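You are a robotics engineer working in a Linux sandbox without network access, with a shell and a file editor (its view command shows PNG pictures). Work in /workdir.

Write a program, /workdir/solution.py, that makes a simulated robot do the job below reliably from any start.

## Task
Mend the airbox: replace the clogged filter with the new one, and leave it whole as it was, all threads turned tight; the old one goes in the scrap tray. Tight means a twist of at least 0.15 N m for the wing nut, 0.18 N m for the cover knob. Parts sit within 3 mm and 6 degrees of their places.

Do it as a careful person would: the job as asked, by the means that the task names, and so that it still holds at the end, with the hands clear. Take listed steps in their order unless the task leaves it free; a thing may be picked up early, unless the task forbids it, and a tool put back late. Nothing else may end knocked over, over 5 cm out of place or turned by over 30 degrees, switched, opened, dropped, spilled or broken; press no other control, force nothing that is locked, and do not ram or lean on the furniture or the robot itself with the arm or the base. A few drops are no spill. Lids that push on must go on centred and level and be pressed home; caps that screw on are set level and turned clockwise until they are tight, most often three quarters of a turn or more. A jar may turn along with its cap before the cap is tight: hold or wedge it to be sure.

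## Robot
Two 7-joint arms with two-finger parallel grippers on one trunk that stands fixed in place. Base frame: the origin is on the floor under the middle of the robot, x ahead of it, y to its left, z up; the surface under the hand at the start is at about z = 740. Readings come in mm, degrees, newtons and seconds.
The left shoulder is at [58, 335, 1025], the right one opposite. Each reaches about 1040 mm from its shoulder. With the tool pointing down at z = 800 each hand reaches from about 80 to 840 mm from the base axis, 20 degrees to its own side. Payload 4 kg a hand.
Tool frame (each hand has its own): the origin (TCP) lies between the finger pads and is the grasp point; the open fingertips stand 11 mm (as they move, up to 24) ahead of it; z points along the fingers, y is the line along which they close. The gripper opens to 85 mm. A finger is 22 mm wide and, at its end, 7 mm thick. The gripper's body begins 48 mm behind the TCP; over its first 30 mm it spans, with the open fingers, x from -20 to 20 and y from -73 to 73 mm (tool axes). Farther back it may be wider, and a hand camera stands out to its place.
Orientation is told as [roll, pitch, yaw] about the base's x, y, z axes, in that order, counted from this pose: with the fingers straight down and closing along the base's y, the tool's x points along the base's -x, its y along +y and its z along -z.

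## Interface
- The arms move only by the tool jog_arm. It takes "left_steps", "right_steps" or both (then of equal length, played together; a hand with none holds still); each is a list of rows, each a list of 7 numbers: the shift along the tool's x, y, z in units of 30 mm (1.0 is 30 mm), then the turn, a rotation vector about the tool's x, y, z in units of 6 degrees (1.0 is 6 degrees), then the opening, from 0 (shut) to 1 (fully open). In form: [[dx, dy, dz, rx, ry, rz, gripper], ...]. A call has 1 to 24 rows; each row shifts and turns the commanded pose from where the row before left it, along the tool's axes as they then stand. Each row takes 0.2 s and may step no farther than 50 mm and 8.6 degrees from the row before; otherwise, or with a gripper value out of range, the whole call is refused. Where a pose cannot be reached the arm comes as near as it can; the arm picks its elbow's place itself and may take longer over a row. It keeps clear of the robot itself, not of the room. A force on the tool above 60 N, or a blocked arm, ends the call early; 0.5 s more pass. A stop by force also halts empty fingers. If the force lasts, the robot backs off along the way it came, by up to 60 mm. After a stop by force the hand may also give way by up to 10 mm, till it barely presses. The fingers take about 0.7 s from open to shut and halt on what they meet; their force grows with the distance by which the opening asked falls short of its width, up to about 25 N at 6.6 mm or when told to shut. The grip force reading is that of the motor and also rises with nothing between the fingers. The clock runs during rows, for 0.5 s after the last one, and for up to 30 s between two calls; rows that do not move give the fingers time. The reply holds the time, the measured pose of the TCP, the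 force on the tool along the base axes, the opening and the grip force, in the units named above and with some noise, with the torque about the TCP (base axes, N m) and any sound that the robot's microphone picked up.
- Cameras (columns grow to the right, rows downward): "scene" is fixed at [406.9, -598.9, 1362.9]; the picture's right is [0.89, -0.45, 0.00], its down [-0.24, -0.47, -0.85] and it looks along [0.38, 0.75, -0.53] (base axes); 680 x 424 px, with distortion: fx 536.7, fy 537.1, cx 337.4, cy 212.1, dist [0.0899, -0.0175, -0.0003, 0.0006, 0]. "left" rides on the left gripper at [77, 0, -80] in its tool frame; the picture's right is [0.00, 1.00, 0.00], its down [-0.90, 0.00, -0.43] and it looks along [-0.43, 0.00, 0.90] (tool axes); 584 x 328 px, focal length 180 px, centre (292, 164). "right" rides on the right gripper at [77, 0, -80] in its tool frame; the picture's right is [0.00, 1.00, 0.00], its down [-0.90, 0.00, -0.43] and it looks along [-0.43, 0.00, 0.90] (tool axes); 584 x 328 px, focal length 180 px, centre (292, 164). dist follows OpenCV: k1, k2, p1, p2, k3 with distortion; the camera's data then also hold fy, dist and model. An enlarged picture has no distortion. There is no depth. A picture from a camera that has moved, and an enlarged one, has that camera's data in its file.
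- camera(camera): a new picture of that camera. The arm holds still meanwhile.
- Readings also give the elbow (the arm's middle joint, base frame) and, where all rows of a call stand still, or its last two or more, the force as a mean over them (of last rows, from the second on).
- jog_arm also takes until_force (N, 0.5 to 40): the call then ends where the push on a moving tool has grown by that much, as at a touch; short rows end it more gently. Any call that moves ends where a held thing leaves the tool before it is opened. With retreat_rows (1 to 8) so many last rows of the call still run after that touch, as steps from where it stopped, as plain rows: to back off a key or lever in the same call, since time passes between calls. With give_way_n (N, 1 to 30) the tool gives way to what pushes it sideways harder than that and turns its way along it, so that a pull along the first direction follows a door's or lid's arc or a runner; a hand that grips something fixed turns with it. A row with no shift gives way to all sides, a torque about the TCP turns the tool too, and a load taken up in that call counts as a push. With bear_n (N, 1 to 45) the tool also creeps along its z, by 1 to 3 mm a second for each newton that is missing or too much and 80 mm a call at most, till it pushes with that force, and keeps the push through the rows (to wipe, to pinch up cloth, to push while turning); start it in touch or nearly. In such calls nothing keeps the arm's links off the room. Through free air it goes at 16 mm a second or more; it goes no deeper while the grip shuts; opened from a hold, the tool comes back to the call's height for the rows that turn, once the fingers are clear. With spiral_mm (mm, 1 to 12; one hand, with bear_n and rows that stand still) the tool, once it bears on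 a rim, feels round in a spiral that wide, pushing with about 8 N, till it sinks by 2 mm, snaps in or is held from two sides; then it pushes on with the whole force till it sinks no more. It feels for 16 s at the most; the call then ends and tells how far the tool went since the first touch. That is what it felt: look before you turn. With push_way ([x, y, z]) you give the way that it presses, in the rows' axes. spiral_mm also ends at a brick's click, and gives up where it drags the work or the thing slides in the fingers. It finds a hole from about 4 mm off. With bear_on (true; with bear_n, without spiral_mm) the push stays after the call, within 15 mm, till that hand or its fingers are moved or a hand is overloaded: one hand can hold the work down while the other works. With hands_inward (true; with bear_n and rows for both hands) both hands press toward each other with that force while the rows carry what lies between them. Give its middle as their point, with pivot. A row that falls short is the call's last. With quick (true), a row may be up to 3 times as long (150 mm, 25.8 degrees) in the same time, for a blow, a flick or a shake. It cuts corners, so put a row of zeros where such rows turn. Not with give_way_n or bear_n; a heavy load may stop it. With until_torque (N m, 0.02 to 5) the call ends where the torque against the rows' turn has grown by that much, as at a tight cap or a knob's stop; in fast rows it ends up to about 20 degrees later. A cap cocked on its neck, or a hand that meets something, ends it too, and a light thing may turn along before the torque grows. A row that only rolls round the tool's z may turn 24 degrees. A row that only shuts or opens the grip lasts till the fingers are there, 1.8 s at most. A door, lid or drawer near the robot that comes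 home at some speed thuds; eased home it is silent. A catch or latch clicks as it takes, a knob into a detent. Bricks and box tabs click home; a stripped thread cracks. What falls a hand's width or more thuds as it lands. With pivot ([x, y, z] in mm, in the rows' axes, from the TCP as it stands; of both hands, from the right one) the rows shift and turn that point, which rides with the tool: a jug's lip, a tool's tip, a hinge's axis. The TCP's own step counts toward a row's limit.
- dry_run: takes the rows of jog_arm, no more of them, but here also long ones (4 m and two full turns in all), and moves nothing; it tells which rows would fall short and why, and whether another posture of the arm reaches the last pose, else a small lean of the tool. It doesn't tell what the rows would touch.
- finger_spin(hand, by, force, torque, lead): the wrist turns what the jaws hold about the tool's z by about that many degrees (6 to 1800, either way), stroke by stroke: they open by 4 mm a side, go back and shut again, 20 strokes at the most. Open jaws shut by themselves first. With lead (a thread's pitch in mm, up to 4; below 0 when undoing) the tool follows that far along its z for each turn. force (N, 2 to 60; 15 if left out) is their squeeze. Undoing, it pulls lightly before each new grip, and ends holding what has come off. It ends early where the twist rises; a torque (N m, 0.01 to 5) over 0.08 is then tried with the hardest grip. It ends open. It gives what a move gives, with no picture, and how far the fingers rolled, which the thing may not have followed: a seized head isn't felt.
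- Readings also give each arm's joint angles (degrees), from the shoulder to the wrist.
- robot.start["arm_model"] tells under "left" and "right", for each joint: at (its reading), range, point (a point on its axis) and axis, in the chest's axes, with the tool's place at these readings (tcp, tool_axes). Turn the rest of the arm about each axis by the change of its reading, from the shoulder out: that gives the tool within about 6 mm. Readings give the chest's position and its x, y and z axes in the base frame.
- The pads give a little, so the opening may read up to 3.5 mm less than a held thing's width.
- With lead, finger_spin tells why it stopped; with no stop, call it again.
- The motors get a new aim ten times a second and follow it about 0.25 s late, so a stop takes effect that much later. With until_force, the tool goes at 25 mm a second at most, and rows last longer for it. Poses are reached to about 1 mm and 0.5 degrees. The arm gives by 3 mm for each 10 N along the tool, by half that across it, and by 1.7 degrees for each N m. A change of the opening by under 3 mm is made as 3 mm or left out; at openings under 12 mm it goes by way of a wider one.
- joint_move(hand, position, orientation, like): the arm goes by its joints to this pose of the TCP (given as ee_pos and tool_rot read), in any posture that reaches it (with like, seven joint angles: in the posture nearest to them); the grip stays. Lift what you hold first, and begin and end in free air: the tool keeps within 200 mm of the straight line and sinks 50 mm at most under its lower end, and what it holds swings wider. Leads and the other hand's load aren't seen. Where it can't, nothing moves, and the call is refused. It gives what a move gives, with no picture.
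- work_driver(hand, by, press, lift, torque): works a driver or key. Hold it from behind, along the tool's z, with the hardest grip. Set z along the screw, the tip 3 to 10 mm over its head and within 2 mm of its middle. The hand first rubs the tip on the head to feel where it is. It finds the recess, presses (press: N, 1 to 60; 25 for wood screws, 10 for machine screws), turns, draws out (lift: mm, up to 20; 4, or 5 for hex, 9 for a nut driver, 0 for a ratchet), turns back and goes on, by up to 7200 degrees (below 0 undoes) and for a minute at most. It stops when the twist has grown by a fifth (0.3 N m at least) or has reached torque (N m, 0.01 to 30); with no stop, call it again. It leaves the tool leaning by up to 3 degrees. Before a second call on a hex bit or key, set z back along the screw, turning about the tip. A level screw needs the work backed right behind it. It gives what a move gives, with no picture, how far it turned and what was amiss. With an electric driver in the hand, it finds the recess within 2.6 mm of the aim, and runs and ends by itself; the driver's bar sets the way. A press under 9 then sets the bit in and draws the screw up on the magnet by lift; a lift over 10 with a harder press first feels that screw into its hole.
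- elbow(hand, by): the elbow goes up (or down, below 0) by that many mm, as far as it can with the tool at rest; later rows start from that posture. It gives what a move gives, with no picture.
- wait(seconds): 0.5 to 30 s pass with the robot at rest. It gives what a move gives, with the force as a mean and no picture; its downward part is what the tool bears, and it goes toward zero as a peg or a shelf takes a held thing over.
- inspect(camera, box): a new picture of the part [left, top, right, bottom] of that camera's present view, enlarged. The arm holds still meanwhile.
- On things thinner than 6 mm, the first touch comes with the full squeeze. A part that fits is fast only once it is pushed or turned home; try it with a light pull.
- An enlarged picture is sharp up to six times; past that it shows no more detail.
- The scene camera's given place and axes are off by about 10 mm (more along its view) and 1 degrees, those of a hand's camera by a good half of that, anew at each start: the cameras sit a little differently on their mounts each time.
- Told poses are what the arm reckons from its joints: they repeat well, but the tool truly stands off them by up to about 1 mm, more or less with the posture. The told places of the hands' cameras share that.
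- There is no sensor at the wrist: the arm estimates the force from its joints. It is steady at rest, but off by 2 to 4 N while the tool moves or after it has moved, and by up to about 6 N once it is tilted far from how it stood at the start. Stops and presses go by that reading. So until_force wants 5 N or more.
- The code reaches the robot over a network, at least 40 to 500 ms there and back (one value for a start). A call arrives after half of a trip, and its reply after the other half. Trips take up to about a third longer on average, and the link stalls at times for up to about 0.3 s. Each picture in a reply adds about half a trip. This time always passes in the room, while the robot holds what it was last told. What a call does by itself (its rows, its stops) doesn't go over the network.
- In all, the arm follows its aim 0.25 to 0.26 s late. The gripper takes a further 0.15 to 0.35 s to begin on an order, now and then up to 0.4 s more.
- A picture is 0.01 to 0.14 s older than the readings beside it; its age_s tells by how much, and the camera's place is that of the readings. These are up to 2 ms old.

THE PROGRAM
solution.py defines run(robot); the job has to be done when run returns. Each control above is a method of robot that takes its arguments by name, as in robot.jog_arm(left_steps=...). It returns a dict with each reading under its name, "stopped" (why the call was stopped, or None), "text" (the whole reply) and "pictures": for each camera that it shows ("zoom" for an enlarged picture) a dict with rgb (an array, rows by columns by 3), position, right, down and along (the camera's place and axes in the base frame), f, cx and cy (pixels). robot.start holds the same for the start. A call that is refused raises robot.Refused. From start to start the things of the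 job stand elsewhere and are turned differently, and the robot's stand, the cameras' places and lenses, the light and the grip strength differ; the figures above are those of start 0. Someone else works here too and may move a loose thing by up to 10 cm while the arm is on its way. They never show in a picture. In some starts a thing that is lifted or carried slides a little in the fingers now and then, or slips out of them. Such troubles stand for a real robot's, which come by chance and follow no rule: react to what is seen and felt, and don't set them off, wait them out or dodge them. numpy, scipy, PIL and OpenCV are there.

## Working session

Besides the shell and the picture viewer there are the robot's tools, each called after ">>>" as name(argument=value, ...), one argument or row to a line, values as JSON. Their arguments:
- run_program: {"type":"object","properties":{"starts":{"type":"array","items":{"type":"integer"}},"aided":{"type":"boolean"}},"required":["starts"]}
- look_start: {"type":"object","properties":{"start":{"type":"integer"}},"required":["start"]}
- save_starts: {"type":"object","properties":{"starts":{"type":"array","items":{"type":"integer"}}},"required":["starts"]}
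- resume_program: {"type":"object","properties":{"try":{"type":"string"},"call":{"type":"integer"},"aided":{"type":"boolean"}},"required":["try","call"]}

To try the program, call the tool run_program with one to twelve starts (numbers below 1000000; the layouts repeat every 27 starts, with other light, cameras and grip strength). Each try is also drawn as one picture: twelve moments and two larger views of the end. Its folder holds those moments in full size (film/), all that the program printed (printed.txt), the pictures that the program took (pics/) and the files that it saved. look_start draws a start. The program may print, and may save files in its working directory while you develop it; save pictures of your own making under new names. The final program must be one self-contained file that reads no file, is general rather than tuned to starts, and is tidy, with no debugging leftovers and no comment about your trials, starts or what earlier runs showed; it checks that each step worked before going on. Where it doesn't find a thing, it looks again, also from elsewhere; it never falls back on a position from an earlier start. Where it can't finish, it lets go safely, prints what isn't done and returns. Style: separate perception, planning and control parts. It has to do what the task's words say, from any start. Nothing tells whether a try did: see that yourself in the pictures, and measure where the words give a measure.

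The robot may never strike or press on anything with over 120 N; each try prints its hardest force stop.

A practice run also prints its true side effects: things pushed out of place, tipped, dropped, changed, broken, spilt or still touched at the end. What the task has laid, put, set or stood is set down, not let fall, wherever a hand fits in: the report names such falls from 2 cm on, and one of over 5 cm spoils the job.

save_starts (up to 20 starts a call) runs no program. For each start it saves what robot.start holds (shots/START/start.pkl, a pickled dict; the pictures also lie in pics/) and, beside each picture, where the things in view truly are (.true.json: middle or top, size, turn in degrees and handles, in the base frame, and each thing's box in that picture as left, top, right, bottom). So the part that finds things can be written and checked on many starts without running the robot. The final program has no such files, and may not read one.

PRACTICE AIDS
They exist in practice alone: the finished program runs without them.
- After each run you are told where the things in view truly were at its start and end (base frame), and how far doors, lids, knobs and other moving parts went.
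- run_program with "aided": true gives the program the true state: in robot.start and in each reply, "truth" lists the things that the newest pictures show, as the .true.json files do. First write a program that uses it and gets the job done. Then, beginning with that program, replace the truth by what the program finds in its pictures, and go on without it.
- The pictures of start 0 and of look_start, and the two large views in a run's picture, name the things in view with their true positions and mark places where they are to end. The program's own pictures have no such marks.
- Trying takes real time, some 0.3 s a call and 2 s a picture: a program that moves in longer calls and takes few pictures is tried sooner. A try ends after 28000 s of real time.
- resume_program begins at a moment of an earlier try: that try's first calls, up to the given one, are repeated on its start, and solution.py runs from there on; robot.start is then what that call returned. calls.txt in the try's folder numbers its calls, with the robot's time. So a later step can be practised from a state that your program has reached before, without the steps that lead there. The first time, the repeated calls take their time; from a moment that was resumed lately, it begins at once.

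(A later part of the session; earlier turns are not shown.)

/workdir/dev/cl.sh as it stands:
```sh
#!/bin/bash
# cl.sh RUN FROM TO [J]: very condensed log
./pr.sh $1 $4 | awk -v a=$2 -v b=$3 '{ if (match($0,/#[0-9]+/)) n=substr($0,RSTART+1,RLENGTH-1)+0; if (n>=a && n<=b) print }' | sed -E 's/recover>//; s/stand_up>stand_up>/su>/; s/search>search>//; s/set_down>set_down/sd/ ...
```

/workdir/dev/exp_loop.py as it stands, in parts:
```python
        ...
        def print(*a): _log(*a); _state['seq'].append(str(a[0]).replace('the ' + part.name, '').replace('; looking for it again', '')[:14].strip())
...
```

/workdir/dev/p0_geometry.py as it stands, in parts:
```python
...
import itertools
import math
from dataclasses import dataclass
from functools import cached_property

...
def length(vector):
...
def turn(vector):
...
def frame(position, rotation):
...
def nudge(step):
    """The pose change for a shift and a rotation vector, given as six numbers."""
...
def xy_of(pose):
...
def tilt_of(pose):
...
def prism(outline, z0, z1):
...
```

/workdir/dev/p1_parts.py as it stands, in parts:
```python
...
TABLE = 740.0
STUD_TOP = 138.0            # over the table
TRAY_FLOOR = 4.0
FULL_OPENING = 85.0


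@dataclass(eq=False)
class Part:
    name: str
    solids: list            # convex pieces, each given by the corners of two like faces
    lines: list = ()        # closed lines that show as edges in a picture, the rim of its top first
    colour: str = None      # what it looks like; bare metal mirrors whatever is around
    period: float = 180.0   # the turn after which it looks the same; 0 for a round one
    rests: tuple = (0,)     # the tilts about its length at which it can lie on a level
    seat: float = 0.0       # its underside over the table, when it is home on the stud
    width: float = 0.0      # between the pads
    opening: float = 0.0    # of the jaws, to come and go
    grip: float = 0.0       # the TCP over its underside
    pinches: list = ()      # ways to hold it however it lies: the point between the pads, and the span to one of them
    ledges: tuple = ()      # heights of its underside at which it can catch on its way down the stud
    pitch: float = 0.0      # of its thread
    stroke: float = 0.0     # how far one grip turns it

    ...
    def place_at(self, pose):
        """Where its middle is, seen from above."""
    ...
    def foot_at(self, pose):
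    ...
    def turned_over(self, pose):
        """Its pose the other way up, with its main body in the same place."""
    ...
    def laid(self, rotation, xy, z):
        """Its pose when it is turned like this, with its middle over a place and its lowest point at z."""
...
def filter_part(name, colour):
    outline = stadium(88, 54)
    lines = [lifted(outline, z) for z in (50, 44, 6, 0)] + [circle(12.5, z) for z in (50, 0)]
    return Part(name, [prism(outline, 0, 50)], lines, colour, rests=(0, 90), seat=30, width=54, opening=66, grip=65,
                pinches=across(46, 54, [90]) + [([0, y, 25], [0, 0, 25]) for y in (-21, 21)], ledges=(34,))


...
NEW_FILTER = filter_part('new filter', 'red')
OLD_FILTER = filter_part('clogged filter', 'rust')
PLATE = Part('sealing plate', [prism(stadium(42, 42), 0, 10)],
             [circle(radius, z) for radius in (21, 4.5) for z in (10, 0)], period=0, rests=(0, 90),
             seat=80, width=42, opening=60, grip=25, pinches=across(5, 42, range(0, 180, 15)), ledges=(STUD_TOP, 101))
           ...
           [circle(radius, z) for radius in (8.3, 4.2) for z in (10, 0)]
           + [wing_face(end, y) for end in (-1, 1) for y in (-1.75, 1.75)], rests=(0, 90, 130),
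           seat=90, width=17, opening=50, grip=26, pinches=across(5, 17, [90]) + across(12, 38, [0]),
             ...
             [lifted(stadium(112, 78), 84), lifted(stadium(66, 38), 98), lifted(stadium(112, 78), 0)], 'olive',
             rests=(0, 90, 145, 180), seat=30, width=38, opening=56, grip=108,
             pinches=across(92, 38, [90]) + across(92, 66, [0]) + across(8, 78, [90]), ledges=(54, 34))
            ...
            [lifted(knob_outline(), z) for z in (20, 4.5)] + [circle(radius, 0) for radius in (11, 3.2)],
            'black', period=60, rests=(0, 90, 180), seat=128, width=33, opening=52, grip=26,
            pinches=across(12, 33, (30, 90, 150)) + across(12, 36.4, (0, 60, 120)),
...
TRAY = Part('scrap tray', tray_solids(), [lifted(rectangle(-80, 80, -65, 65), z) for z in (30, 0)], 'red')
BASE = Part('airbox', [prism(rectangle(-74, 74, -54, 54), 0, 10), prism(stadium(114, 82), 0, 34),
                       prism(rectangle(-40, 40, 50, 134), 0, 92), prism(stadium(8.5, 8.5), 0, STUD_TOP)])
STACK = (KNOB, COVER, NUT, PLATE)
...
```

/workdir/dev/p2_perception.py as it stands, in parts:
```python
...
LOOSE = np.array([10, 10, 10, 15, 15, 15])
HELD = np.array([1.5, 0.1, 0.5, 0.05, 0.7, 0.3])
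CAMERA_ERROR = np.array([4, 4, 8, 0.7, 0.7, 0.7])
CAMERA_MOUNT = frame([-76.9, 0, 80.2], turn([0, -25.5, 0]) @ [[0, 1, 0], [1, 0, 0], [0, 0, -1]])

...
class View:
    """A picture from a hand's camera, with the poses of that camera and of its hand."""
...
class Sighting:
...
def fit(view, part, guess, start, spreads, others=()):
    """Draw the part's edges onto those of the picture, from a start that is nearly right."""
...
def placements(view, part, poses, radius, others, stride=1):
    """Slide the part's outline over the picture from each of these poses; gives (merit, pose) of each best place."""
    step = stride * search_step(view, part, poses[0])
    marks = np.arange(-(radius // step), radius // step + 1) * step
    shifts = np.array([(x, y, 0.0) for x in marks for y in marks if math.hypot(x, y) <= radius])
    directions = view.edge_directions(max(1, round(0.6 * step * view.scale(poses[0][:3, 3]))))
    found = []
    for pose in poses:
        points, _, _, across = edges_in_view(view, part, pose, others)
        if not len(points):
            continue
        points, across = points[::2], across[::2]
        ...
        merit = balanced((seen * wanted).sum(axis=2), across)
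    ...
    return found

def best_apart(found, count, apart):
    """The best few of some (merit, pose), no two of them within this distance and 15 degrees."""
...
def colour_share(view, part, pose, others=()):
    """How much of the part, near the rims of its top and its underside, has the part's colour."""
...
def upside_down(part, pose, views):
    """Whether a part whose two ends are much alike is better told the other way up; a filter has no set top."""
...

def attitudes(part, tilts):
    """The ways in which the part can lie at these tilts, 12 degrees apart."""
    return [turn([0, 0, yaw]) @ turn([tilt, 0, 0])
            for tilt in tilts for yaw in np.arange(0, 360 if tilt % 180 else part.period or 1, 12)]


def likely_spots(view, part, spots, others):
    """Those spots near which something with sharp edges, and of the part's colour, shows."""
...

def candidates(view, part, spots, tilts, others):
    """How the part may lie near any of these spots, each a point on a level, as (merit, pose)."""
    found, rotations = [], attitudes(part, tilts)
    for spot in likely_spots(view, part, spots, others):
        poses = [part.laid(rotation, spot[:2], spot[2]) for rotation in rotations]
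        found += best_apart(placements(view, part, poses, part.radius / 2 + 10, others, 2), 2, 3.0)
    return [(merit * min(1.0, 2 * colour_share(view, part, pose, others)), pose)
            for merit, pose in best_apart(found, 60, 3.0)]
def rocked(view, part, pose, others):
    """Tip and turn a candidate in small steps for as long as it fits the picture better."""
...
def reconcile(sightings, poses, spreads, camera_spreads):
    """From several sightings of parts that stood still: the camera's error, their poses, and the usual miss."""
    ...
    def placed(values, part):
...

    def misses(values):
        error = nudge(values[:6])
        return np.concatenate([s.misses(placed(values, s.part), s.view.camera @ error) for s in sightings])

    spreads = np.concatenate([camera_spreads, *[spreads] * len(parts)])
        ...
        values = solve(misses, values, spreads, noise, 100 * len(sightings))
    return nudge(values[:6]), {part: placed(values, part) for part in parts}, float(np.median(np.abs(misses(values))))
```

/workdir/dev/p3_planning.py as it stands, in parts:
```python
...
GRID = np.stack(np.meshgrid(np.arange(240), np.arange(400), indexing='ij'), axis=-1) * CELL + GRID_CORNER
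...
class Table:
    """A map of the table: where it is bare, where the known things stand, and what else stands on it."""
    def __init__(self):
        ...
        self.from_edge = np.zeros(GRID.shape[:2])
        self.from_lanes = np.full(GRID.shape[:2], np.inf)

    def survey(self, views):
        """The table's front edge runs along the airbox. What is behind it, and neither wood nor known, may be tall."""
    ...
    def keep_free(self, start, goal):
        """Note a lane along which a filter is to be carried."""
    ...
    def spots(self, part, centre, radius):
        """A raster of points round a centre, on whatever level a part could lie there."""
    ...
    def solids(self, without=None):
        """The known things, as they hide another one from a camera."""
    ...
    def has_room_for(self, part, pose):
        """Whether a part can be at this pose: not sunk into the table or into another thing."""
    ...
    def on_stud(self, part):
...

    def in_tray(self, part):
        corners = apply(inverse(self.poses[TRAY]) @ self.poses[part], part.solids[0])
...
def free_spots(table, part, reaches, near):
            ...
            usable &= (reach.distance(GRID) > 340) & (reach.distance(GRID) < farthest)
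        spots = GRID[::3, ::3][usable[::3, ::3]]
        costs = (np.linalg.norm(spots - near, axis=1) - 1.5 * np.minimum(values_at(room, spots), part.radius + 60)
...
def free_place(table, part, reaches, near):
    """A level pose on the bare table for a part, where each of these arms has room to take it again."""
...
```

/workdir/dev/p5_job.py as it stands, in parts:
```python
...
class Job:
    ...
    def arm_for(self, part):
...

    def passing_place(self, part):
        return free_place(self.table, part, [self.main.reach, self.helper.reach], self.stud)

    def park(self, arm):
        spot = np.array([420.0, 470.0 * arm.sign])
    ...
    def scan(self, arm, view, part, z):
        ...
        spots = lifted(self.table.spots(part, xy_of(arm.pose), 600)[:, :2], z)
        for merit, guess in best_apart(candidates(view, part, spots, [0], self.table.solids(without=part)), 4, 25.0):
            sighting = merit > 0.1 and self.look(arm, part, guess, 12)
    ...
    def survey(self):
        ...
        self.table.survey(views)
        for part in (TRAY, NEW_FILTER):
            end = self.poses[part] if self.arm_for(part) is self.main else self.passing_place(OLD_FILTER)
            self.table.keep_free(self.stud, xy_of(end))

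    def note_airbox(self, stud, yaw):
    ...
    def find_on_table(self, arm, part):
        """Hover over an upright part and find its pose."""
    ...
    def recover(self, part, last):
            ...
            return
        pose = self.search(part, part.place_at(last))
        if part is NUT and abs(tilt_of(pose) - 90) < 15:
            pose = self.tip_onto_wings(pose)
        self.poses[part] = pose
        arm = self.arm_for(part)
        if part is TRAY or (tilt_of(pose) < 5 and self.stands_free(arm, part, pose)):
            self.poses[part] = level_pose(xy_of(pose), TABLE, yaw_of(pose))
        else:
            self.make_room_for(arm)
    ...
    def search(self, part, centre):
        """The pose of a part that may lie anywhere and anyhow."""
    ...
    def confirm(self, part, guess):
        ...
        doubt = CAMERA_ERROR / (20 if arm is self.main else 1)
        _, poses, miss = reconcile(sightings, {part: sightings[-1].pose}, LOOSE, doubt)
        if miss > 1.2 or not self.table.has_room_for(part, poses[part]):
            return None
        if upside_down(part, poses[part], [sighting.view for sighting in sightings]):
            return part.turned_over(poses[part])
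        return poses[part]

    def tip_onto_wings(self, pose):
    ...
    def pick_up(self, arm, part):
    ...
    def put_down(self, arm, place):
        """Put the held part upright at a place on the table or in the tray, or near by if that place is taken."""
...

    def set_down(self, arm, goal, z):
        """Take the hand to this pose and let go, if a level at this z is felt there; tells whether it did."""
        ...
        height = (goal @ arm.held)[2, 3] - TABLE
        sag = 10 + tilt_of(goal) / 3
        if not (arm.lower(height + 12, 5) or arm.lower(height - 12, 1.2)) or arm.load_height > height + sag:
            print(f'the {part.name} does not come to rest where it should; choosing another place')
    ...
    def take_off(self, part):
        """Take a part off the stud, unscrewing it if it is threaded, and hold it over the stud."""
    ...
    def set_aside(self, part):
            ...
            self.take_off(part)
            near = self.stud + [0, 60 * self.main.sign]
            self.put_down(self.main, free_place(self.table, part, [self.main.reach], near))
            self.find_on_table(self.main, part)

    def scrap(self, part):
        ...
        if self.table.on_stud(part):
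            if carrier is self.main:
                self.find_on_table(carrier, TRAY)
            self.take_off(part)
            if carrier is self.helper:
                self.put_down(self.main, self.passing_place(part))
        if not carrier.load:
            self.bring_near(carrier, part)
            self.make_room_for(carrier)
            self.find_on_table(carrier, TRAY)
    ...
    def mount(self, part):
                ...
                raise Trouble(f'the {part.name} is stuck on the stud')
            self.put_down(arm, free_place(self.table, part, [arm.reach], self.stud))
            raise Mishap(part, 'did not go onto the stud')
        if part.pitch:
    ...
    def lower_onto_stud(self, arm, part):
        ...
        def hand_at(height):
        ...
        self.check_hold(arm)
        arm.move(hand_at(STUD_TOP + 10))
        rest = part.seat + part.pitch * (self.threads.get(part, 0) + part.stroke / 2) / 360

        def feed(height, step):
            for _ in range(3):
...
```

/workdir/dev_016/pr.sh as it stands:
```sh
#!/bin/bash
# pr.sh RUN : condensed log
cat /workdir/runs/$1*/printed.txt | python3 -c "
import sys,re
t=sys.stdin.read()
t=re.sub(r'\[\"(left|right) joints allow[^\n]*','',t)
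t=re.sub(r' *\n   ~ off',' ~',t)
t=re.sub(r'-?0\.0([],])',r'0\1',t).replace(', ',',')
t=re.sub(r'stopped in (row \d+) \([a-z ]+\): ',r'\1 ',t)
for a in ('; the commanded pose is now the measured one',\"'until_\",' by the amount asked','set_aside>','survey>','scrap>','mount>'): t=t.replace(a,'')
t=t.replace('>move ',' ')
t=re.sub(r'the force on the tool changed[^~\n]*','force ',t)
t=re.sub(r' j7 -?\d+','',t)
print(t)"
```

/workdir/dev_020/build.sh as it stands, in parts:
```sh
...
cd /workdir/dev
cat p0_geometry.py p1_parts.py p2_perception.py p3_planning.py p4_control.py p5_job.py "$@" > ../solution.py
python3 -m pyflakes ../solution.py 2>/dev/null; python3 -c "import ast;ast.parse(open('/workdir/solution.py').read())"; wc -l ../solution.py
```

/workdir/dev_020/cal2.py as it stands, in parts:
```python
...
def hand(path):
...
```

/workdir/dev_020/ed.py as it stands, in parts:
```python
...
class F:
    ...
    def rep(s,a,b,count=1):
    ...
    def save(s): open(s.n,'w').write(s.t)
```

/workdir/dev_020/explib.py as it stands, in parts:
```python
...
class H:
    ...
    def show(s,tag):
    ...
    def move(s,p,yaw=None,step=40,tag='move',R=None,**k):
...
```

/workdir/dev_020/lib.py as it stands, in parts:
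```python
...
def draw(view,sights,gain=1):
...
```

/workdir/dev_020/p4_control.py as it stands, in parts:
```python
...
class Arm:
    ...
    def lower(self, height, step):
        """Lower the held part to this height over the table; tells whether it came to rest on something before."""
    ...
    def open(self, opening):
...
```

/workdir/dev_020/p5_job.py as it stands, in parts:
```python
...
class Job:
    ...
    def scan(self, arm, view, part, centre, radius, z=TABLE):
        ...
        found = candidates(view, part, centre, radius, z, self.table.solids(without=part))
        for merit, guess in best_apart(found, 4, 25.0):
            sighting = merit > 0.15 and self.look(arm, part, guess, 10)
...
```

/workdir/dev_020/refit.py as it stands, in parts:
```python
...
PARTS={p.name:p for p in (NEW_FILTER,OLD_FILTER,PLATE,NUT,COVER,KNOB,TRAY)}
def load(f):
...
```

```bash
cd /workdir/dev; cat > t12.py <<'EOF'
"""t12.py search.pkl...: replay the search's candidate stage"""
from refit import *
PARTS['airbox']=BASE
def load_search(f):
    d=pickle.load(open(f,'rb'))
    v=View.__new__(View); v.rgb=cv2.imdecode(d['jpg'],1)
    for k in ('focal','told','camera','hand','table','fingers'): setattr(v,k,d[k])
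    v.centre=d['vcentre']; v.directions={}
    t=Table(); t.poses.update({PARTS[k]:p for k,p in d['poses'].items()})
    return d,v,PARTS[d['part']],t
if __name__=='__main__':
  ims=[]
  for f in sys.argv[1:]:
    d,view,part,table=load_search(f); others=table.solids(); t=time.time()
    found = candidates(view, part, table.spots(part, xy_of(view.hand), 190), part.rests, others)
    top=best_apart([(merit, pose) for merit, pose in found if table.has_room_for(part, pose)], 25, 3.0)
    starts = [rocked(view, part, pose, others) for _, pose in top]
    sightings = [fit(view, part, start, start, LOOSE, others) for start in starts]
    print(f, d['truth'], 'hand',show(view.hand)[[0,1,2,5]], '%.1fs'%(time.time()-t))
    for (m,p),s in sorted(zip(top,sightings),key=lambda a:-a[1].share)[:6]:
        print('  merit %.2f share %.2f col %.2f n %d'%(m,s.share,colour_share(view,part,s.pose,others),len(s.points)),show(s.pose),'foot %.1f'%(part.foot_at(s.pose)-TABLE),table.has_room_for(part,s.pose))
    b=max(sightings,key=lambda s:s.share) if sightings else None
    ims.append(cv2.resize(draw(view,[b]),(640,360)))
  if len(ims)%2: ims.append(ims[0]*0)
  cv2.imwrite('/tmp/a.png',np.vstack([np.hstack(ims[i:i+2]) for i in range(0,len(ims),2)])[...,::-1])
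EOF
OMP_NUM_THREADS=1 python3 t12.py ../runs/027_start15/search0589.pkl ../runs/027_start15/search0611.pkl ../runs/027_start10/search0445.pkl ../runs/027_start10/search0491.pkl
```

```text
../runs/027_start15/search0589.pkl ([494.0, 133.0, 789.0], -26.0, 0) hand [492.63 138.63 963.47 155.25] 6.3s
  merit 0.53 share 0.95 col 0.87 n 237 [493.73 131.61 740.19   0.39   0.18 158.25] foot -0.2 True
  merit 0.28 share 0.70 col 0.72 n 152 [495.03 130.78 832.05 168.76   6.98 163.04] foot -9.4 True
  merit 0.34 share 0.53 col 0.81 n 113 [500.73 132.12 835.64 174.84   0.72 172.4 ] foot -3.9 True
  merit 0.61 share 0.53 col 0.81 n 113 [500.73 132.12 835.64 174.84   0.72 172.4 ] foot -3.9 True
  merit 0.31 share 0.50 col 0.71 n 110 [496.73 127.75 835.37 159.27   5.49 166.78] foot -4.1 True
  merit 0.15 share 0.47 col 0.85 n 97 [498.08 122.47 831.47 175.75 -10.47 137.66] foot -10.9 True
../runs/027_start15/search0611.pkl ([491.0, 138.0, 789.0], -26.0, 0) hand [497.14 136.93 966.48 155.55] 6.1s
  merit 0.61 share 0.95 col 0.88 n 242 [491.   136.81 739.96   0.13   0.17 157.8 ] foot -0.2 True
  merit 0.53 share 0.72 col 0.78 n 136 [498.12 135.32 828.93 167.98  -7.66 167.62] foot -12.6 True
  merit 0.35 share 0.68 col 0.78 n 129 [498.37 133.91 835.18 168.37  -0.63 166.72] foot -4.8 True
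  merit 0.24 share 0.51 col 0.70 n 121 [493.85 133.71 835.48 163.46   7.51 163.87] foot -5.4 True
  merit 0.26 share 0.49 col 0.70 n 122 [493.83 133.84 834.38 163.63   6.61 162.48] foot -6.4 True
  merit 0.33 share 0.47 col 0.63 n 106 [ 475.04  124.89  827.82  150.68    3.18 -119.78] foot -7.6 True
../runs/027_start10/search0445.pkl ([510.0, -257.0, 789.0], -163.0, 0) hand [ 510.49 -222.86  963.94 -166.4 ] 4.0s
  merit 0.42 share 0.92 col 0.78 n 237 [ 509.47 -257.96  740.5    -0.24    0.23   16.76] foot 0.2 True
  merit 0.49 share 0.92 col 0.78 n 237 [ 509.46 -257.95  740.51   -0.23    0.23   16.77] foot 0.2 True
  merit 0.17 share 0.78 col 0.77 n 152 [ 510.09 -256.34  827.63  178.06   -2.4    16.83] foot -11.8 True
  merit 0.51 share 0.65 col 0.81 n 121 [ 516.94 -255.61  831.32 -179.57    5.03   12.62] foot -9.2 True
  merit 0.25 share 0.60 col 0.87 n 119 [ 517.73 -252.38  832.85  178.27    6.08   16.87] foot -8.1 True
  merit 0.33 share 0.59 col 0.81 n 161 [ 510.05 -257.65  748.9    -1.29    5.79   15.63] foot 3.1 True
../runs/027_start10/search0491.pkl ([486.0, -302.0, 794.0], 43.0, 90) hand [ 445.66 -246.65  962.81  -52.08] 3.2s
  merit 0.34 share 0.65 col 0.34 n 127 [ 475.97 -295.63  843.18  173.82   12.75  128.44] foot 0.4 True
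  merit 0.34 share 0.64 col 0.34 n 126 [ 475.81 -295.55  843.3   173.79   12.87  128.22] foot 0.5 True
  merit 0.20 share 0.59 col 0.33 n 126 [ 477.12 -296.93  840.89  173.98   12.35  133.21] foot -1.8 True
  merit 0.18 share 0.47 col 0.34 n 108 [ 472.01 -310.22  834.39  141.51  -22.82   19.95] foot 0.2 True
  merit 0.16 share 0.46 col 0.52 n 92 [ 459.83 -350.68  823.96  148.76   -4.01   31.47] foot -10.5 True
  merit 0.40 share 0.45 col 0.54 n 84 [ 518.87 -315.85  823.3   146.98   -0.72   17.13] foot -9.4 True
```

View /tmp/a.png

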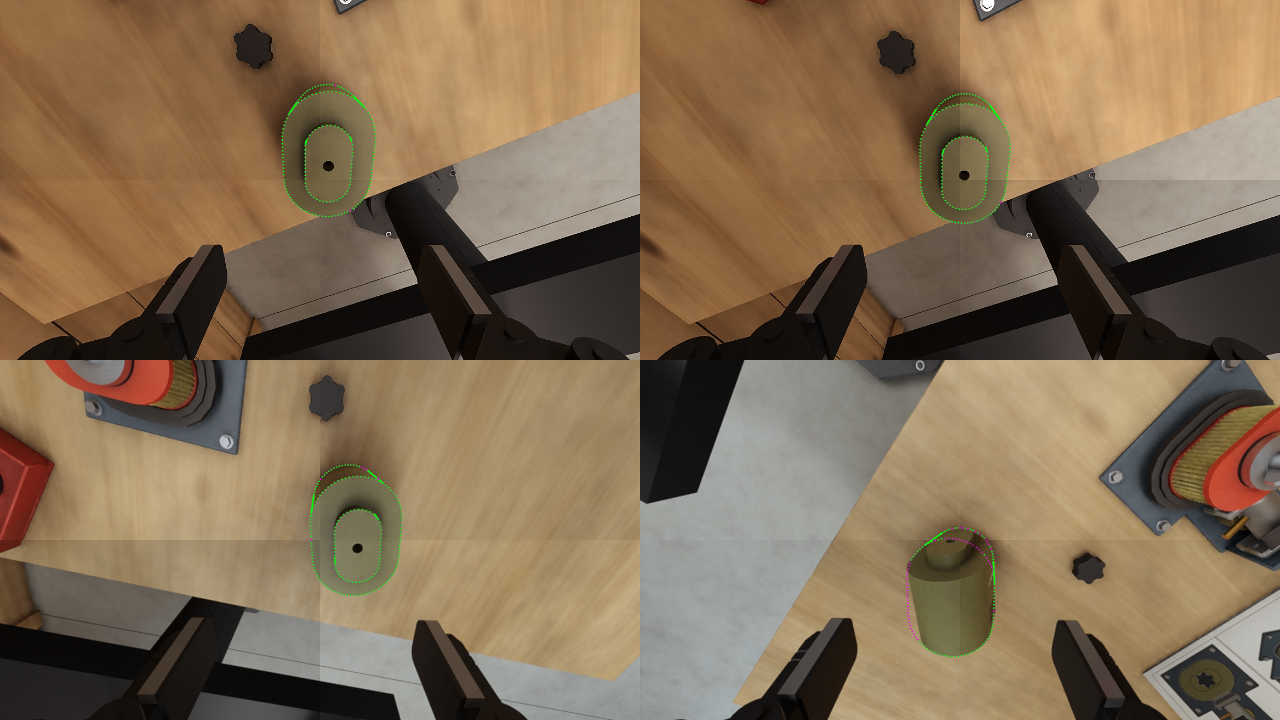

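```bash
cd /workdir/dev; cat ed.py; cp -r ../dev ../dev_027; cat > /tmp/e.py <<'EOF'
from ed import F
f=F('p0_geometry.py')
f.rep("import math\n","import math\nfrom contextlib import suppress\n")
f.save()

f=F('p1_parts.py')
f.rep("FULL_OPENING = 85.0\n","FULL_OPENING = 85.0\nUPRIGHT, ON_SIDE, ON_END, INVERTED = (0, 0, 0), (90, 0, 0), (0, 90, 0), (180, 0, 0)\n")
f.rep("    rests: tuple = (0,)     # the tilts about its length at which it can lie on a level\n","    rests: tuple = (UPRIGHT,)   # the ways in which it can lie on a level, as rotation vectors\n")
f.rep("""    return Part(name, [prism(outline, 0, 50)], lines, colour, rests=(0, 90), seat=30, width=54, opening=66, grip=65,
""","""    return Part(name, [prism(outline, 0, 50)], lines, colour, rests=(UPRIGHT, ON_SIDE, ON_END),
                seat=30, width=54, opening=66, grip=65,
""")
f.rep("period=0, rests=(0, 90),","period=0, rests=(UPRIGHT, ON_SIDE),")
f.rep("(-1.75, 1.75)], rests=(0, 90, 130),","(-1.75, 1.75)], rests=(UPRIGHT, ON_SIDE, (130, 0, 0)),")
f.rep("rests=(0, 90, 145, 180), seat=30","rests=(UPRIGHT, ON_SIDE, ON_END, (145, 0, 0), INVERTED), seat=30")
f.rep("rests=(0, 90, 180), seat=128","rests=(UPRIGHT, ON_SIDE, INVERTED), seat=128")
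f.save()

f=F('p2_perception.py')
f.rep("CAMERA_ERROR = np.array([4, 4, 8, 0.7, 0.7, 0.7])\n","""
# The same for a camera on its mount: shifts along its own axes, turns about those of the hand. A turn about the
# fingers can't be told from a turn of the part under them, and is taken as none.
CAMERA_ERROR = np.array([4, 4, 8, 0.7, 0.7, 0.001])
""")
f.rep('''def attitudes(part, tilts):
    """The ways in which the part can lie at these tilts, 12 degrees apart."""
    return [turn([0, 0, yaw]) @ turn([tilt, 0, 0])
            for tilt in tilts for yaw in np.arange(0, 360 if tilt % 180 else part.period or 1, 12)]
''','''def attitudes(part, rest):
    """The part lying in one way, turned all round in steps of 12 degrees."""
    period = (part.period or 1) if rest in (UPRIGHT, INVERTED) else 360
    return [turn([0, 0, yaw]) @ turn(rest) for yaw in np.arange(0, period, 12)]
''')
f.rep('''def candidates(view, part, spots, tilts, others):''','''def candidates(view, part, spots, rests, others):''')
f.rep('''    found, rotations = [], attitudes(part, tilts)
    for spot in likely_spots(view, part, spots, others):
        poses = [part.laid(rotation, spot[:2], spot[2]) for rotation in rotations]
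        found += best_apart(placements(view, part, poses, part.radius / 2 + 10, others, 2), 2, 3.0)
''','''    found = []
    for spot, rest in itertools.product(likely_spots(view, part, spots, others), rests):
        poses = [part.laid(rotation, spot[:2], spot[2]) for rotation in attitudes(part, rest)]
        found += best_apart(placements(view, part, poses, part.radius / 2 + 10, others, 2), 1, 3.0)
''')
f.rep('''    def misses(values):
        error = nudge(values[:6])
        return np.concatenate([s.misses(placed(values, s.part), s.view.camera @ error) for s in sightings])
''','''    def error(values):
        return frame(values[:3], turn(values[3:6] @ CAMERA_MOUNT[:3, :3]))

    def misses(values):
        return np.concatenate([s.misses(placed(values, s.part), s.view.camera @ error(values)) for s in sightings])
''')
f.rep("    return nudge(values[:6]), {part","    return error(values), {part")
f.save()

f=F('p3_planning.py')
f.rep("""        self.from_lanes = np.full(GRID.shape[:2], np.inf)
""","""        self.from_lanes = np.full(GRID.shape[:2], np.inf)
        self.passage = np.full(2, np.inf)       # the place at which one hand leaves a part for the other
""")
f.rep('''    def in_tray(self, part):''','''    def in_passage(self, part, xy):
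        return np.linalg.norm(xy - self.passage, axis=-1) < part.radius + 80

    def in_tray(self, part):''')
f.rep('''        spots = GRID[::3, ::3][usable''','''        if len(reaches) == 1 and margin > 10:
            usable &= ~table.in_passage(part, GRID)
        spots = GRID[::3, ::3][usable''')
f.save()

f=F('p5_job.py')
f.rep('''    def passing_place(self, part):
        return free_place(self.table, part, [self.main.reach, self.helper.reach], self.stud)

''','')
f.rep("candidates(view, part, spots, [0], self.table.solids(without=part)), 4, 25.0):","found, 4, 25.0):")
f.rep("        for merit, guess in best_apart(found, 4, 25.0):","        found = candidates(view, part, spots, [UPRIGHT], self.table.solids(without=part))\n        for merit, guess in best_apart(found, 4, 25.0):")
f.rep('''        for part in (TRAY, NEW_FILTER):
            end = self.poses[part] if self.arm_for(part) is self.main else self.passing_place(OLD_FILTER)
            self.table.keep_free(self.stud, xy_of(end))
''','''        with suppress(Trouble):
            self.table.passage = xy_of(self.common_place(NEW_FILTER))
        for part in (TRAY, NEW_FILTER):
            self.table.keep_free(self.stud, xy_of(self.poses[part]) if self.arm_for(part) is self.main
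                                 else xy_of(self.common_place(NEW_FILTER)))
''')
f.rep('''        pose = self.search(part, part.place_at(last))
''','''        pose = self.search(part, part.place_at(last))
        if pose[:3, 0] @ last[:3, 0] < 0:
            pose = pose @ nudge([0, 0, 0, 0, 0, 180])
''')
f.rep('''        _, poses, miss = reconcile(sightings, {part: sightings[-1].pose}, LOOSE, doubt)
        if miss > 1.2 or not self.table.has_room_for(part, poses[part]):
            return None
        if upside_down(part, poses[part], [sighting.view for sighting in sightings]):
            return part.turned_over(poses[part])
        return poses[part]
''','''        error, poses, miss = reconcile(sightings, {part: sightings[-1].pose}, LOOSE, doubt)
        pose = poses[part]
        if upside_down(part, pose, [sighting.view for sighting in sightings]):
            pose = part.turned_over(pose)
        agreed = miss < 1.2 and length(error[:3, 3]) < 2 + 2.5 * length(doubt[:3])
        return pose if agreed and part.foot_at(pose) > TABLE - 7 and self.table.has_room_for(part, pose) else None
''')
f.rep("arm.lower(height - 12, 1.2))","arm.lower(height - sag, 1.2))")
f.rep("sag = 10 + tilt_of(goal) / 3","sag = 11 + tilt_of(goal) / 3")
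f.rep('''            if carrier is self.main:
                self.find_on_table(carrier, TRAY)
            self.take_off(part)
            if carrier is self.helper:
                self.put_down(self.main, self.passing_place(part))
''','''            if carrier is self.main:
                self.find_on_table(carrier, TRAY)
                self.take_off(part)
            else:
                place = self.passing_place(part)
                self.take_off(part)
                self.put_down(self.main, place)
''')
f.rep('''            arm = self.arm_for(part)
            self.pick_up(arm, part)
            self.put_down(arm, free_place(self.table, part, [arm.reach, taker.reach], self.stud))
''','''            arm, place = self.arm_for(part), self.passing_place(part)
            self.pick_up(arm, part)
            self.put_down(arm, place)

    def common_place(self, part):
        return free_place(self.table, part, [self.main.reach, self.helper.reach], self.stud)

    def passing_place(self, part):
        """A free place that both hands reach; if there is none, the parts that stand there are put elsewhere."""
        with suppress(Trouble):
            return self.common_place(part)
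        for other in {NEW_FILTER, *STACK} - {part}:
            if not self.table.on_stud(other) and self.table.in_passage(other, xy_of(self.poses[other])):
                self.pick_up(self.main, other)
                self.put_aside(self.main)
        return self.common_place(part)
''')
f.rep('''            near = self.stud + [0, 60 * self.main.sign]
            self.put_down(self.main, free_place(self.table, part, [self.main.reach], near))
''','''            self.put_aside(self.main)
''')
f.rep('''            self.put_down(arm, free_place(self.table, part, [arm.reach], self.stud))
            raise Mishap''','''            self.put_aside(arm)
            raise Mishap''')
f.rep('''    def set_down(self, arm, goal, z):''','''    def put_aside(self, arm):
        self.put_down(arm, free_place(self.table, arm.load, [arm.reach], self.stud + [0, 60 * arm.sign]))

    def set_down(self, arm, goal, z):''')
f.rep('''        arm.move(hand_at(STUD_TOP + 10))
''','''        arm.move(hand_at(STUD_TOP + 10))
        if part.ledges[0] < STUD_TOP:
            arm.move(hand_at(part.ledges[0] + 10), 4, until_force=7)
''')
f.save()
EOF
PYTHONPATH=. python3 /tmp/e.py; ./build.sh dbg.py; OMP_NUM_THREADS=1 python3 t12.py ../runs/027_start15/search0589.pkl ../runs/027_start10/search0445.pkl ../runs/027_start10/search0491.pkl ../runs/027_start10/search0486.pkl | cut -c1-150 | awk 'NR%7==1||NR%7==2||NR%7==3'
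```

```text
"""Small editing helpers."""
class F:
    def __init__(s,name): s.n='/workdir/dev/'+name; s.t=open(s.n).read()
    def rep(s,a,b,count=1):
        assert s.t.count(a)>=1,('missing',a); assert count!=1 or s.t.count(a)==1,('many',a); s.t=s.t.replace(a,b); return s
    def sub(s,a,b,new):
        i=s.t.index(a); j=s.t.index(b,i+1) if b else len(s.t); s.t=s.t[:i]+new+s.t[j:]; return s
    def save(s): open(s.n,'w').write(s.t)
1967 ../solution.py
../runs/027_start15/search0589.pkl ([494.0, 133.0, 789.0], -26.0, 0) hand [492.63 138.63 963.47 155.25] 8.2s
  merit 0.53 share 0.95 col 0.87 n 237 [493.73 131.61 740.19   0.39   0.18 158.25] foot -0.2 True
  merit 0.33 share 0.64 col 0.80 n 120 [499.96 131.96 836.58 175.61   2.9  171.57] foot -3.5 True
../runs/027_start10/search0445.pkl ([510.0, -257.0, 789.0], -163.0, 0) hand [ 510.49 -222.86  963.94 -166.4 ] 5.8s
  merit 0.42 share 0.92 col 0.78 n 237 [ 509.47 -257.96  740.5    -0.24    0.23   16.76] foot 0.2 True
  merit 0.49 share 0.92 col 0.78 n 237 [ 509.46 -257.95  740.51   -0.23    0.23   16.77] foot 0.2 True
../runs/027_start10/search0491.pkl ([486.0, -302.0, 794.0], 43.0, 90) hand [ 445.66 -246.65  962.81  -52.08] 5.2s
  merit 0.11 share 0.92 col 0.19 n 241 [ 519.86 -338.07  793.75  -90.15   75.2    43.29] foot -1.7 True
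  merit 0.11 share 0.85 col 0.16 n 186 [ 462.04 -277.03  793.76   89.99   75.27   43.45] foot -1.6 True
../runs/027_start10/search0486.pkl ([486.0, -302.0, 794.0], 43.0, 90) hand [ 445.91 -246.61  962.86 -167.12] 6.0s
  merit 0.08 share 0.93 col 0.44 n 178 [ 519.55 -337.75  793.65  -90.96   75.78   42.81] foot -2.1 True
  merit 0.38 share 0.78 col 0.43 n 147 [ 461.44 -277.08  793.34   89.03   75.82   42.83] foot -2.1 True
```

```bash
cd /workdir/dev; cat exp_loop.py; W=215 ./cl.sh 026_start3 463 560 | grep -v "confirm>ho\| ho \|DRY\|withdraw\|LOC.*confirm" | head -60
```

```text
# ---- experiment: tip one part over again and again, and let the program's own recovery deal with it
_stand_up = Job.stand_up
def stand_up(job, arm, part, pose):
    t = _true(part); _state['seq'].append('%d(%d e%.0f)' % (round(tilt_of(pose)), t[2], length(apply(pose, part.middle) - t[0])))
    _stand_up(job, arm, part, pose)
Job.stand_up = stand_up
_tip_w = Job.tip_onto_wings
def tip_w(job, pose): _state['seq'].append('press'); return _tip_w(job, pose)
Job.tip_onto_wings = tip_w
def _loop(job):
    job.survey()
    part, count = _PLAN[tuple(int(v) for v in np.round(job.stud / 25) * 25)]
    rng = np.random.default_rng(int(abs(job.stud[0] * 1e4)) % 100000)
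    for p in STACK:
        job.retry(job.set_aside, p)
        if p is part: break
    arm = job.main
    for k in range(count):
        _state['seq'] = []; first = [True]; n0 = _state['n']
        def step(part):
            if not first: return
            job.pick_up(arm, part); first.clear()
            lean = rng.uniform(66, 80) if part is not COVER else rng.uniform(48, 56)
            axis = np.array([rng.choice([-1, 1]), 0, 0]) if part not in (PLATE, KNOB) else np.array([0, 1, 0])
            st = part.laid(turn(axis * lean), np.zeros(2), 0); pts = hand_points(arm.span + 14)
            st = moved(st, dz=max(3, 6 - apply(st @ inverse(arm.held), pts)[:, 2].min()) + rng.uniform(0, 12))
            goals = list(itertools.islice(standing_places(job.table, arm.reach, part, st, arm.held, pts), 40))
            goal = next(g for g in (goals[i] for i in rng.permutation(len(goals))) if arm.can_reach(g))
            job.travel(arm, moved(goal, dz=30)); arm.move(goal, 8)
            arm.opening = min(arm.span + 14, 85); arm.span, span = 0, arm.span; arm.send([], rest=4); arm.span = span; arm.opening = 0.0
            raise Mishap(part, 'tipped')
        global print
        old = print
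        def print(*a): _log(*a); _state['seq'].append(str(a[0]).replace('the ' + part.name, '').replace('; looking for it again', '')[:14].strip())
        try: job.retry(step, part)
        finally: print = old; print(part.name, 'from #%d' % n0, ' '.join(_state['seq']), '-> true tilt', _true(part)[2])
Job.run = _loop
_state['seq'] = []
_PLAN = {(650, 0): (NUT, 5), (575, 425): (KNOB, 5), (600, -100): (NUT, 5), (600, -50): (PLATE, 5)}
   LOC #463 _loop>su>find_on_table>look wing nut ok shares [0.77,0.76,0.76] col 1.0 pose [522.6,-54.11,741.96,0,0,44.21] TRUE [521.0,-54.0] 740.0 -134.0 0
#464 l _loop>step>pick_up>find_on_table>travel>go g50  -> [522.3,-55.8,829.7] [0.3,-0.2,-136.2] F[-0.7,1.8,1.0] w49.9 
   LOC #465 _loop>step>pick_up>find_on_table>look wing nut ok shares [0.75,0.74,0.74] col 1.0 pose [522.57,-54.08,742.04,0,0,44.25] TRUE [521.0,-54.0] 740.0 -134.0 0
#466 l _loop>step>pick_up>grasp>travel>go g50  -> [522.4,-55.9,829.8] [0.3,-0.2,-136.2] F[-0.7,1.7,0.9] w49.9 
#467 l _loop>step>pick_up>grasp g50  -> [521.5,-56.7,785.3] [0.2,-0.2,-136.2] F[1.0,0.3,1.5] w49.9 
#468 l _loop>step>pick_up>grasp>close_in g50 {force': 12} -> [522.0,-56.4,765.0] [0.2,-0.2,-136.2] F[-0.1,1.8,-0.7] w49.9 
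#469 l _loop>step>pick_up>grasp>close_in>settle g50  -> [522.4,-54.7,767.0] [0.3,-0.2,-136.2] F[-0.3,1.4,-0.6] w49.9 
#470 l _loop>step>pick_up>grasp>close_in>settle g50  -> [522.0,-54.7,765.5] [0.3,-0.2,-136.2] F[0.3,2.1,0] w49.9 
#471 l _loop>step>pick_up>grasp>close_in>settle g50  -> [521.9,-54.1,765.8] [0.3,-0.2,-136.2] F[0.3,1.8,-0.1] w49.9 
#472 l _loop>step>pick_up>grasp>close_in>shut_on g0  -> [521.9,-54.1,765.9] [0.3,-0.2,-136.2] F[0.3,1.8,-0.2] w16.8 
#473 l _loop>step>pick_up>shift g0  -> [521.6,-54.1,795.9] [0.3,-0.2,-136.2] F[1.5,2.3,-2.2] w16.8 h 30.0
   LOC #474 _loop>step>pick_up>check_hold wing nut ok shares [0.76,0.75,0.75] col 1.0 pose [521.95,-54.85,770.11,-0.34,0.32,44.34] inhand [-0.11,0.08,-25.85,0,0.12,-179.5] TRUE [521.0,-54.0] 770.0 -134.0 0
#476 l _loop>step>travel>go_over>go>follow g0  -> [513.6,-105.1,836.0] [0.3,-0.2,-135.7] F[-0.6,1.0,0.2] w16.8 h 70.1
#477 l _loop>step>travel>go g0  -> [514.1,-104.4,835.8] [67.9,0.5,-135.3] F[-0.2,3.4,0.8] w16.8 h 86.1
#478 l _loop>step g0  -> [512.9,-105.4,805.9] [67.9,0.4,-135.4] F[0.4,2.6,-0.7] w16.8 h 56.2
#479 l _loop>step g31  -> [513.7,-105.2,805.7] [67.8,0.4,-135.4] F[0.3,2.8,0] w30.7 h 56.0
the wing nut tipped; looking for it again
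#480 l _loop>back_off>open g29  -> [513.7,-105.2,805.7] [67.8,0.4,-135.4] F[0.4,2.7,-0.1] w30.7 
#484 l _loop>open g85  -> [487.3,-78.4,935.4] [0.1,-0.1,-135.8] F[-0.4,3.1,-0.5] w85.1 
#485 l _loop>ho g85  -> [524.5,-117.8,944.3] [0,0.1,135.2] F[0.6,0.8,0.6] w85.1 
#490 l over>confirm>make_room_for>park>travel>go g85  -> [425.5,470,1028.0] [0.2,0.1,-160.2] F[0.5,0.8,2.0] w85.1 
   CAL [18.52,1.44,1.6,-1.37,-6.06,12.94] {'wing nut': ([555.78,-139.75,758.6,129.25,0.38,61.16],[561.9,-143.1,752.9],129)} 0.38 TRUE [([562.0,-144.0,747.0],-105.0,130)]
#500 r _loop>make_room_for>park>travel>go g85  -> [419.0,-469.6,1028.5] [0.1,-0.1,49.3] F[2.0,0.6,-1.6] w85.1 
#502 l _loop>su>open g50  -> [424.6,470.7,1027.9] [0.2,0.1,-160.2] F[-1.1,1.0,1.0] w49.9 
#503 l _loop>su>travel>go g50  -> [569.3,-148.8,867.9] [0.3,0.2,150.6] F[1.1,0.8,-0.4] w49.9 
#504 l _loop>su>travel>go g50  -> [569.8,-149.1,809.5] [0.3,0.2,150.6] F[-0.4,0,0.7] w49.9 
#505 l _loop>su>close_in g50 {force': 12} -> [568.8,-149.0,763.5] [0.3,0.1,150.6] F[1.1,1.6,0.8] w49.9 
#506 l _loop>su>close_in>settle g50  -> [569.9,-148.4,765.4] [0.4,0.2,150.6] F[1.3,1.0,0] w49.9 
#507 l _loop>su>close_in>settle g50  -> [570.4,-147.0,764.4] [0.4,0.2,150.6] F[1.1,1.1,0.7] w49.9 
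#508 l _loop>su>close_in>shut_on g0  -> [570.4,-147.0,764.6] [0.3,0.2,150.6] F[1.1,1.3,0.9] w38.4 
#509 l _loop>su>shift g0 {force': 20} -> [569.9,-147.3,794.6] [0.4,0.2,150.6] F[0.8,1.4,-1.0] w38.4 h 48.9
#511 l >su>set_down>travel>go_over>go>follow g0  -> [522.3,-52.5,802.5] [-0.1,0.2,134.5] F[0.3,1.3,-1.3] w38.4 h 56.8
#512 l _loop>su>set_down>travel>go g0  -> [522.8,-52.3,803.0] [-0.2,56.1,134.1] F[-1.1,2.8,0.2] w38.4 h 46.3
#513 l _loop>su>set_down>lower>shift g0 {force': 7} -> [523.0,-52.5,776.3] [-0.1,56.1,134.2] F[-0.8,1.0,0.9] w38.4 h 19.6
#514 l _loop>su>set_down>lower>shift g0 {force': 7} -> [524.0,-53.6,764.6] [-0.1,56.7,134.1] F[-1.4,1.8,2.7] w38.4 STOP row 16 force h 7.9
#515 l _loop>su>set_down>lower>shift g0 {force': 7} -> [523.5,-52.9,762.1] [0,56.8,134.5] F[-0.8,2.8,0.9] w38.1 STOP row 8 force h 5.3
#516 l _loop>su>set_down>lower>shift g0 {force': 7} -> [523.2,-52.8,762.1] [0,56.6,134.4] F[-1.3,2.5,1.0] w38.1 STOP row 5 force h 5.4
#517 l _loop>su>set_down>open g50  -> [523.0,-52.7,761.8] [-0.2,56.1,134.2] F[-1.0,2.3,0.3] w49.9 
#521 l _loop>su>find_on_table>travel>go g50  -> [521.4,-51.2,830.2] [0.2,-0.2,-136.0] F[-0.5,1.5,0.1] w49.9 
   LOC #522 _loop>su>find_on_table>look wing nut NONE shares [0.28,0.25,0.24] col 1.0 pose [524.92,-59.74,725.53,0,0,18.78] TRUE [529.0,-59.0] 734.0 -125.0 90
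the wing nut is not as it was; looking for it again
#525 l _loop>open g85  -> [521.2,-50.6,935.0] [0.2,-0.2,-136.1] F[-1.6,1.2,1.0] w85.1 
#526 l _loop>ho g85  -> [521.5,-50.2,944.5] [0.1,0.3,139.5] F[0,1.0,1.2] w85.1 
   CAL [0,0.07,0.14,-0.01,0,0] {'wing nut': ([521.95,-54.01,748.05,90.04,18.66,53.06],[529.1,-59.4,748.0],90)} 0.54 TRUE [([529.0,-59.0,748.0],-125.0,90)]
#538 l _loop>tip_w>tip_onto_wings>open g23  -> [529.8,-59.8,819.5] [-0.3,-0.2,29.6] F[0.7,0.2,-1.4] w22.4 
#539 l _loop>tip_w>tip_onto_wings>travel>go g23  -> [540.4,-69.2,788.8] [0.2,0.2,142.8] F[0.7,1.5,0.9] w22.4 
#540 l _loop>tip_w>tip_onto_wings>settle g23  -> [540.8,-68.0,788.3] [0.2,0.2,142.6] F[0.2,2.3,0.2] w22.4 
#541 l _loop>tip_w>tip_onto_wings>settle g23  -> [540.1,-66.9,788.3] [0.2,0.2,142.6] F[0.7,1.7,-0.4] w22.4 
#542 l _loop>tip_w>tip_onto_wings>shift g23 {force': 8} -> [542.9,-69.3,771.2] [0.2,0.6,142.6] F[-0.7,2.1,0.7] w22.7 STOP row 15 force 
#545 l _loop>tip_w>tip_onto_wings>open g85  -> [542.6,-68.6,830.3] [0.2,0.6,142.7] F[0.7,1.7,0.3] w85.1 
#546 l tip_w>tip_onto_wings>ho g85  -> [530.5,-59.9,944.8] [0.1,0.6,139.9] F[-0.2,2.0,1.1] w85.1 
   CAL [-0.14,0.75,0.25,-0.01,-0.01,0] {'wing nut': ([524.85,-59.41,754.03,129.26,0.08,52.21],[530.4,-63.7,748.3],129)} 0.32 TRUE [([530,-63.0,747.0],-126.0,130)]
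#559 l _loop>su>open g50  -> [532.7,-65.8,821.1] [-0.8,0,29.4] F[-0.2,1.5,0.6] w49.9 
#560 l _loop>su>travel>go g50  -> [546.6,-78.6,809.5] [0.1,-14.3,141.9] F[-0.3,0.1,0] w49.9 
wing nut from #463 tipped 129(130 e6) is not as it press 129(130 e2) is not as it 129(129 e1) is not as it 129(130 e2) is not as it press 129(130 e1) is not as it press 129(130 e2) is not as it press 129(130 e2) is 
stopping: the wing nut is not as it was
```

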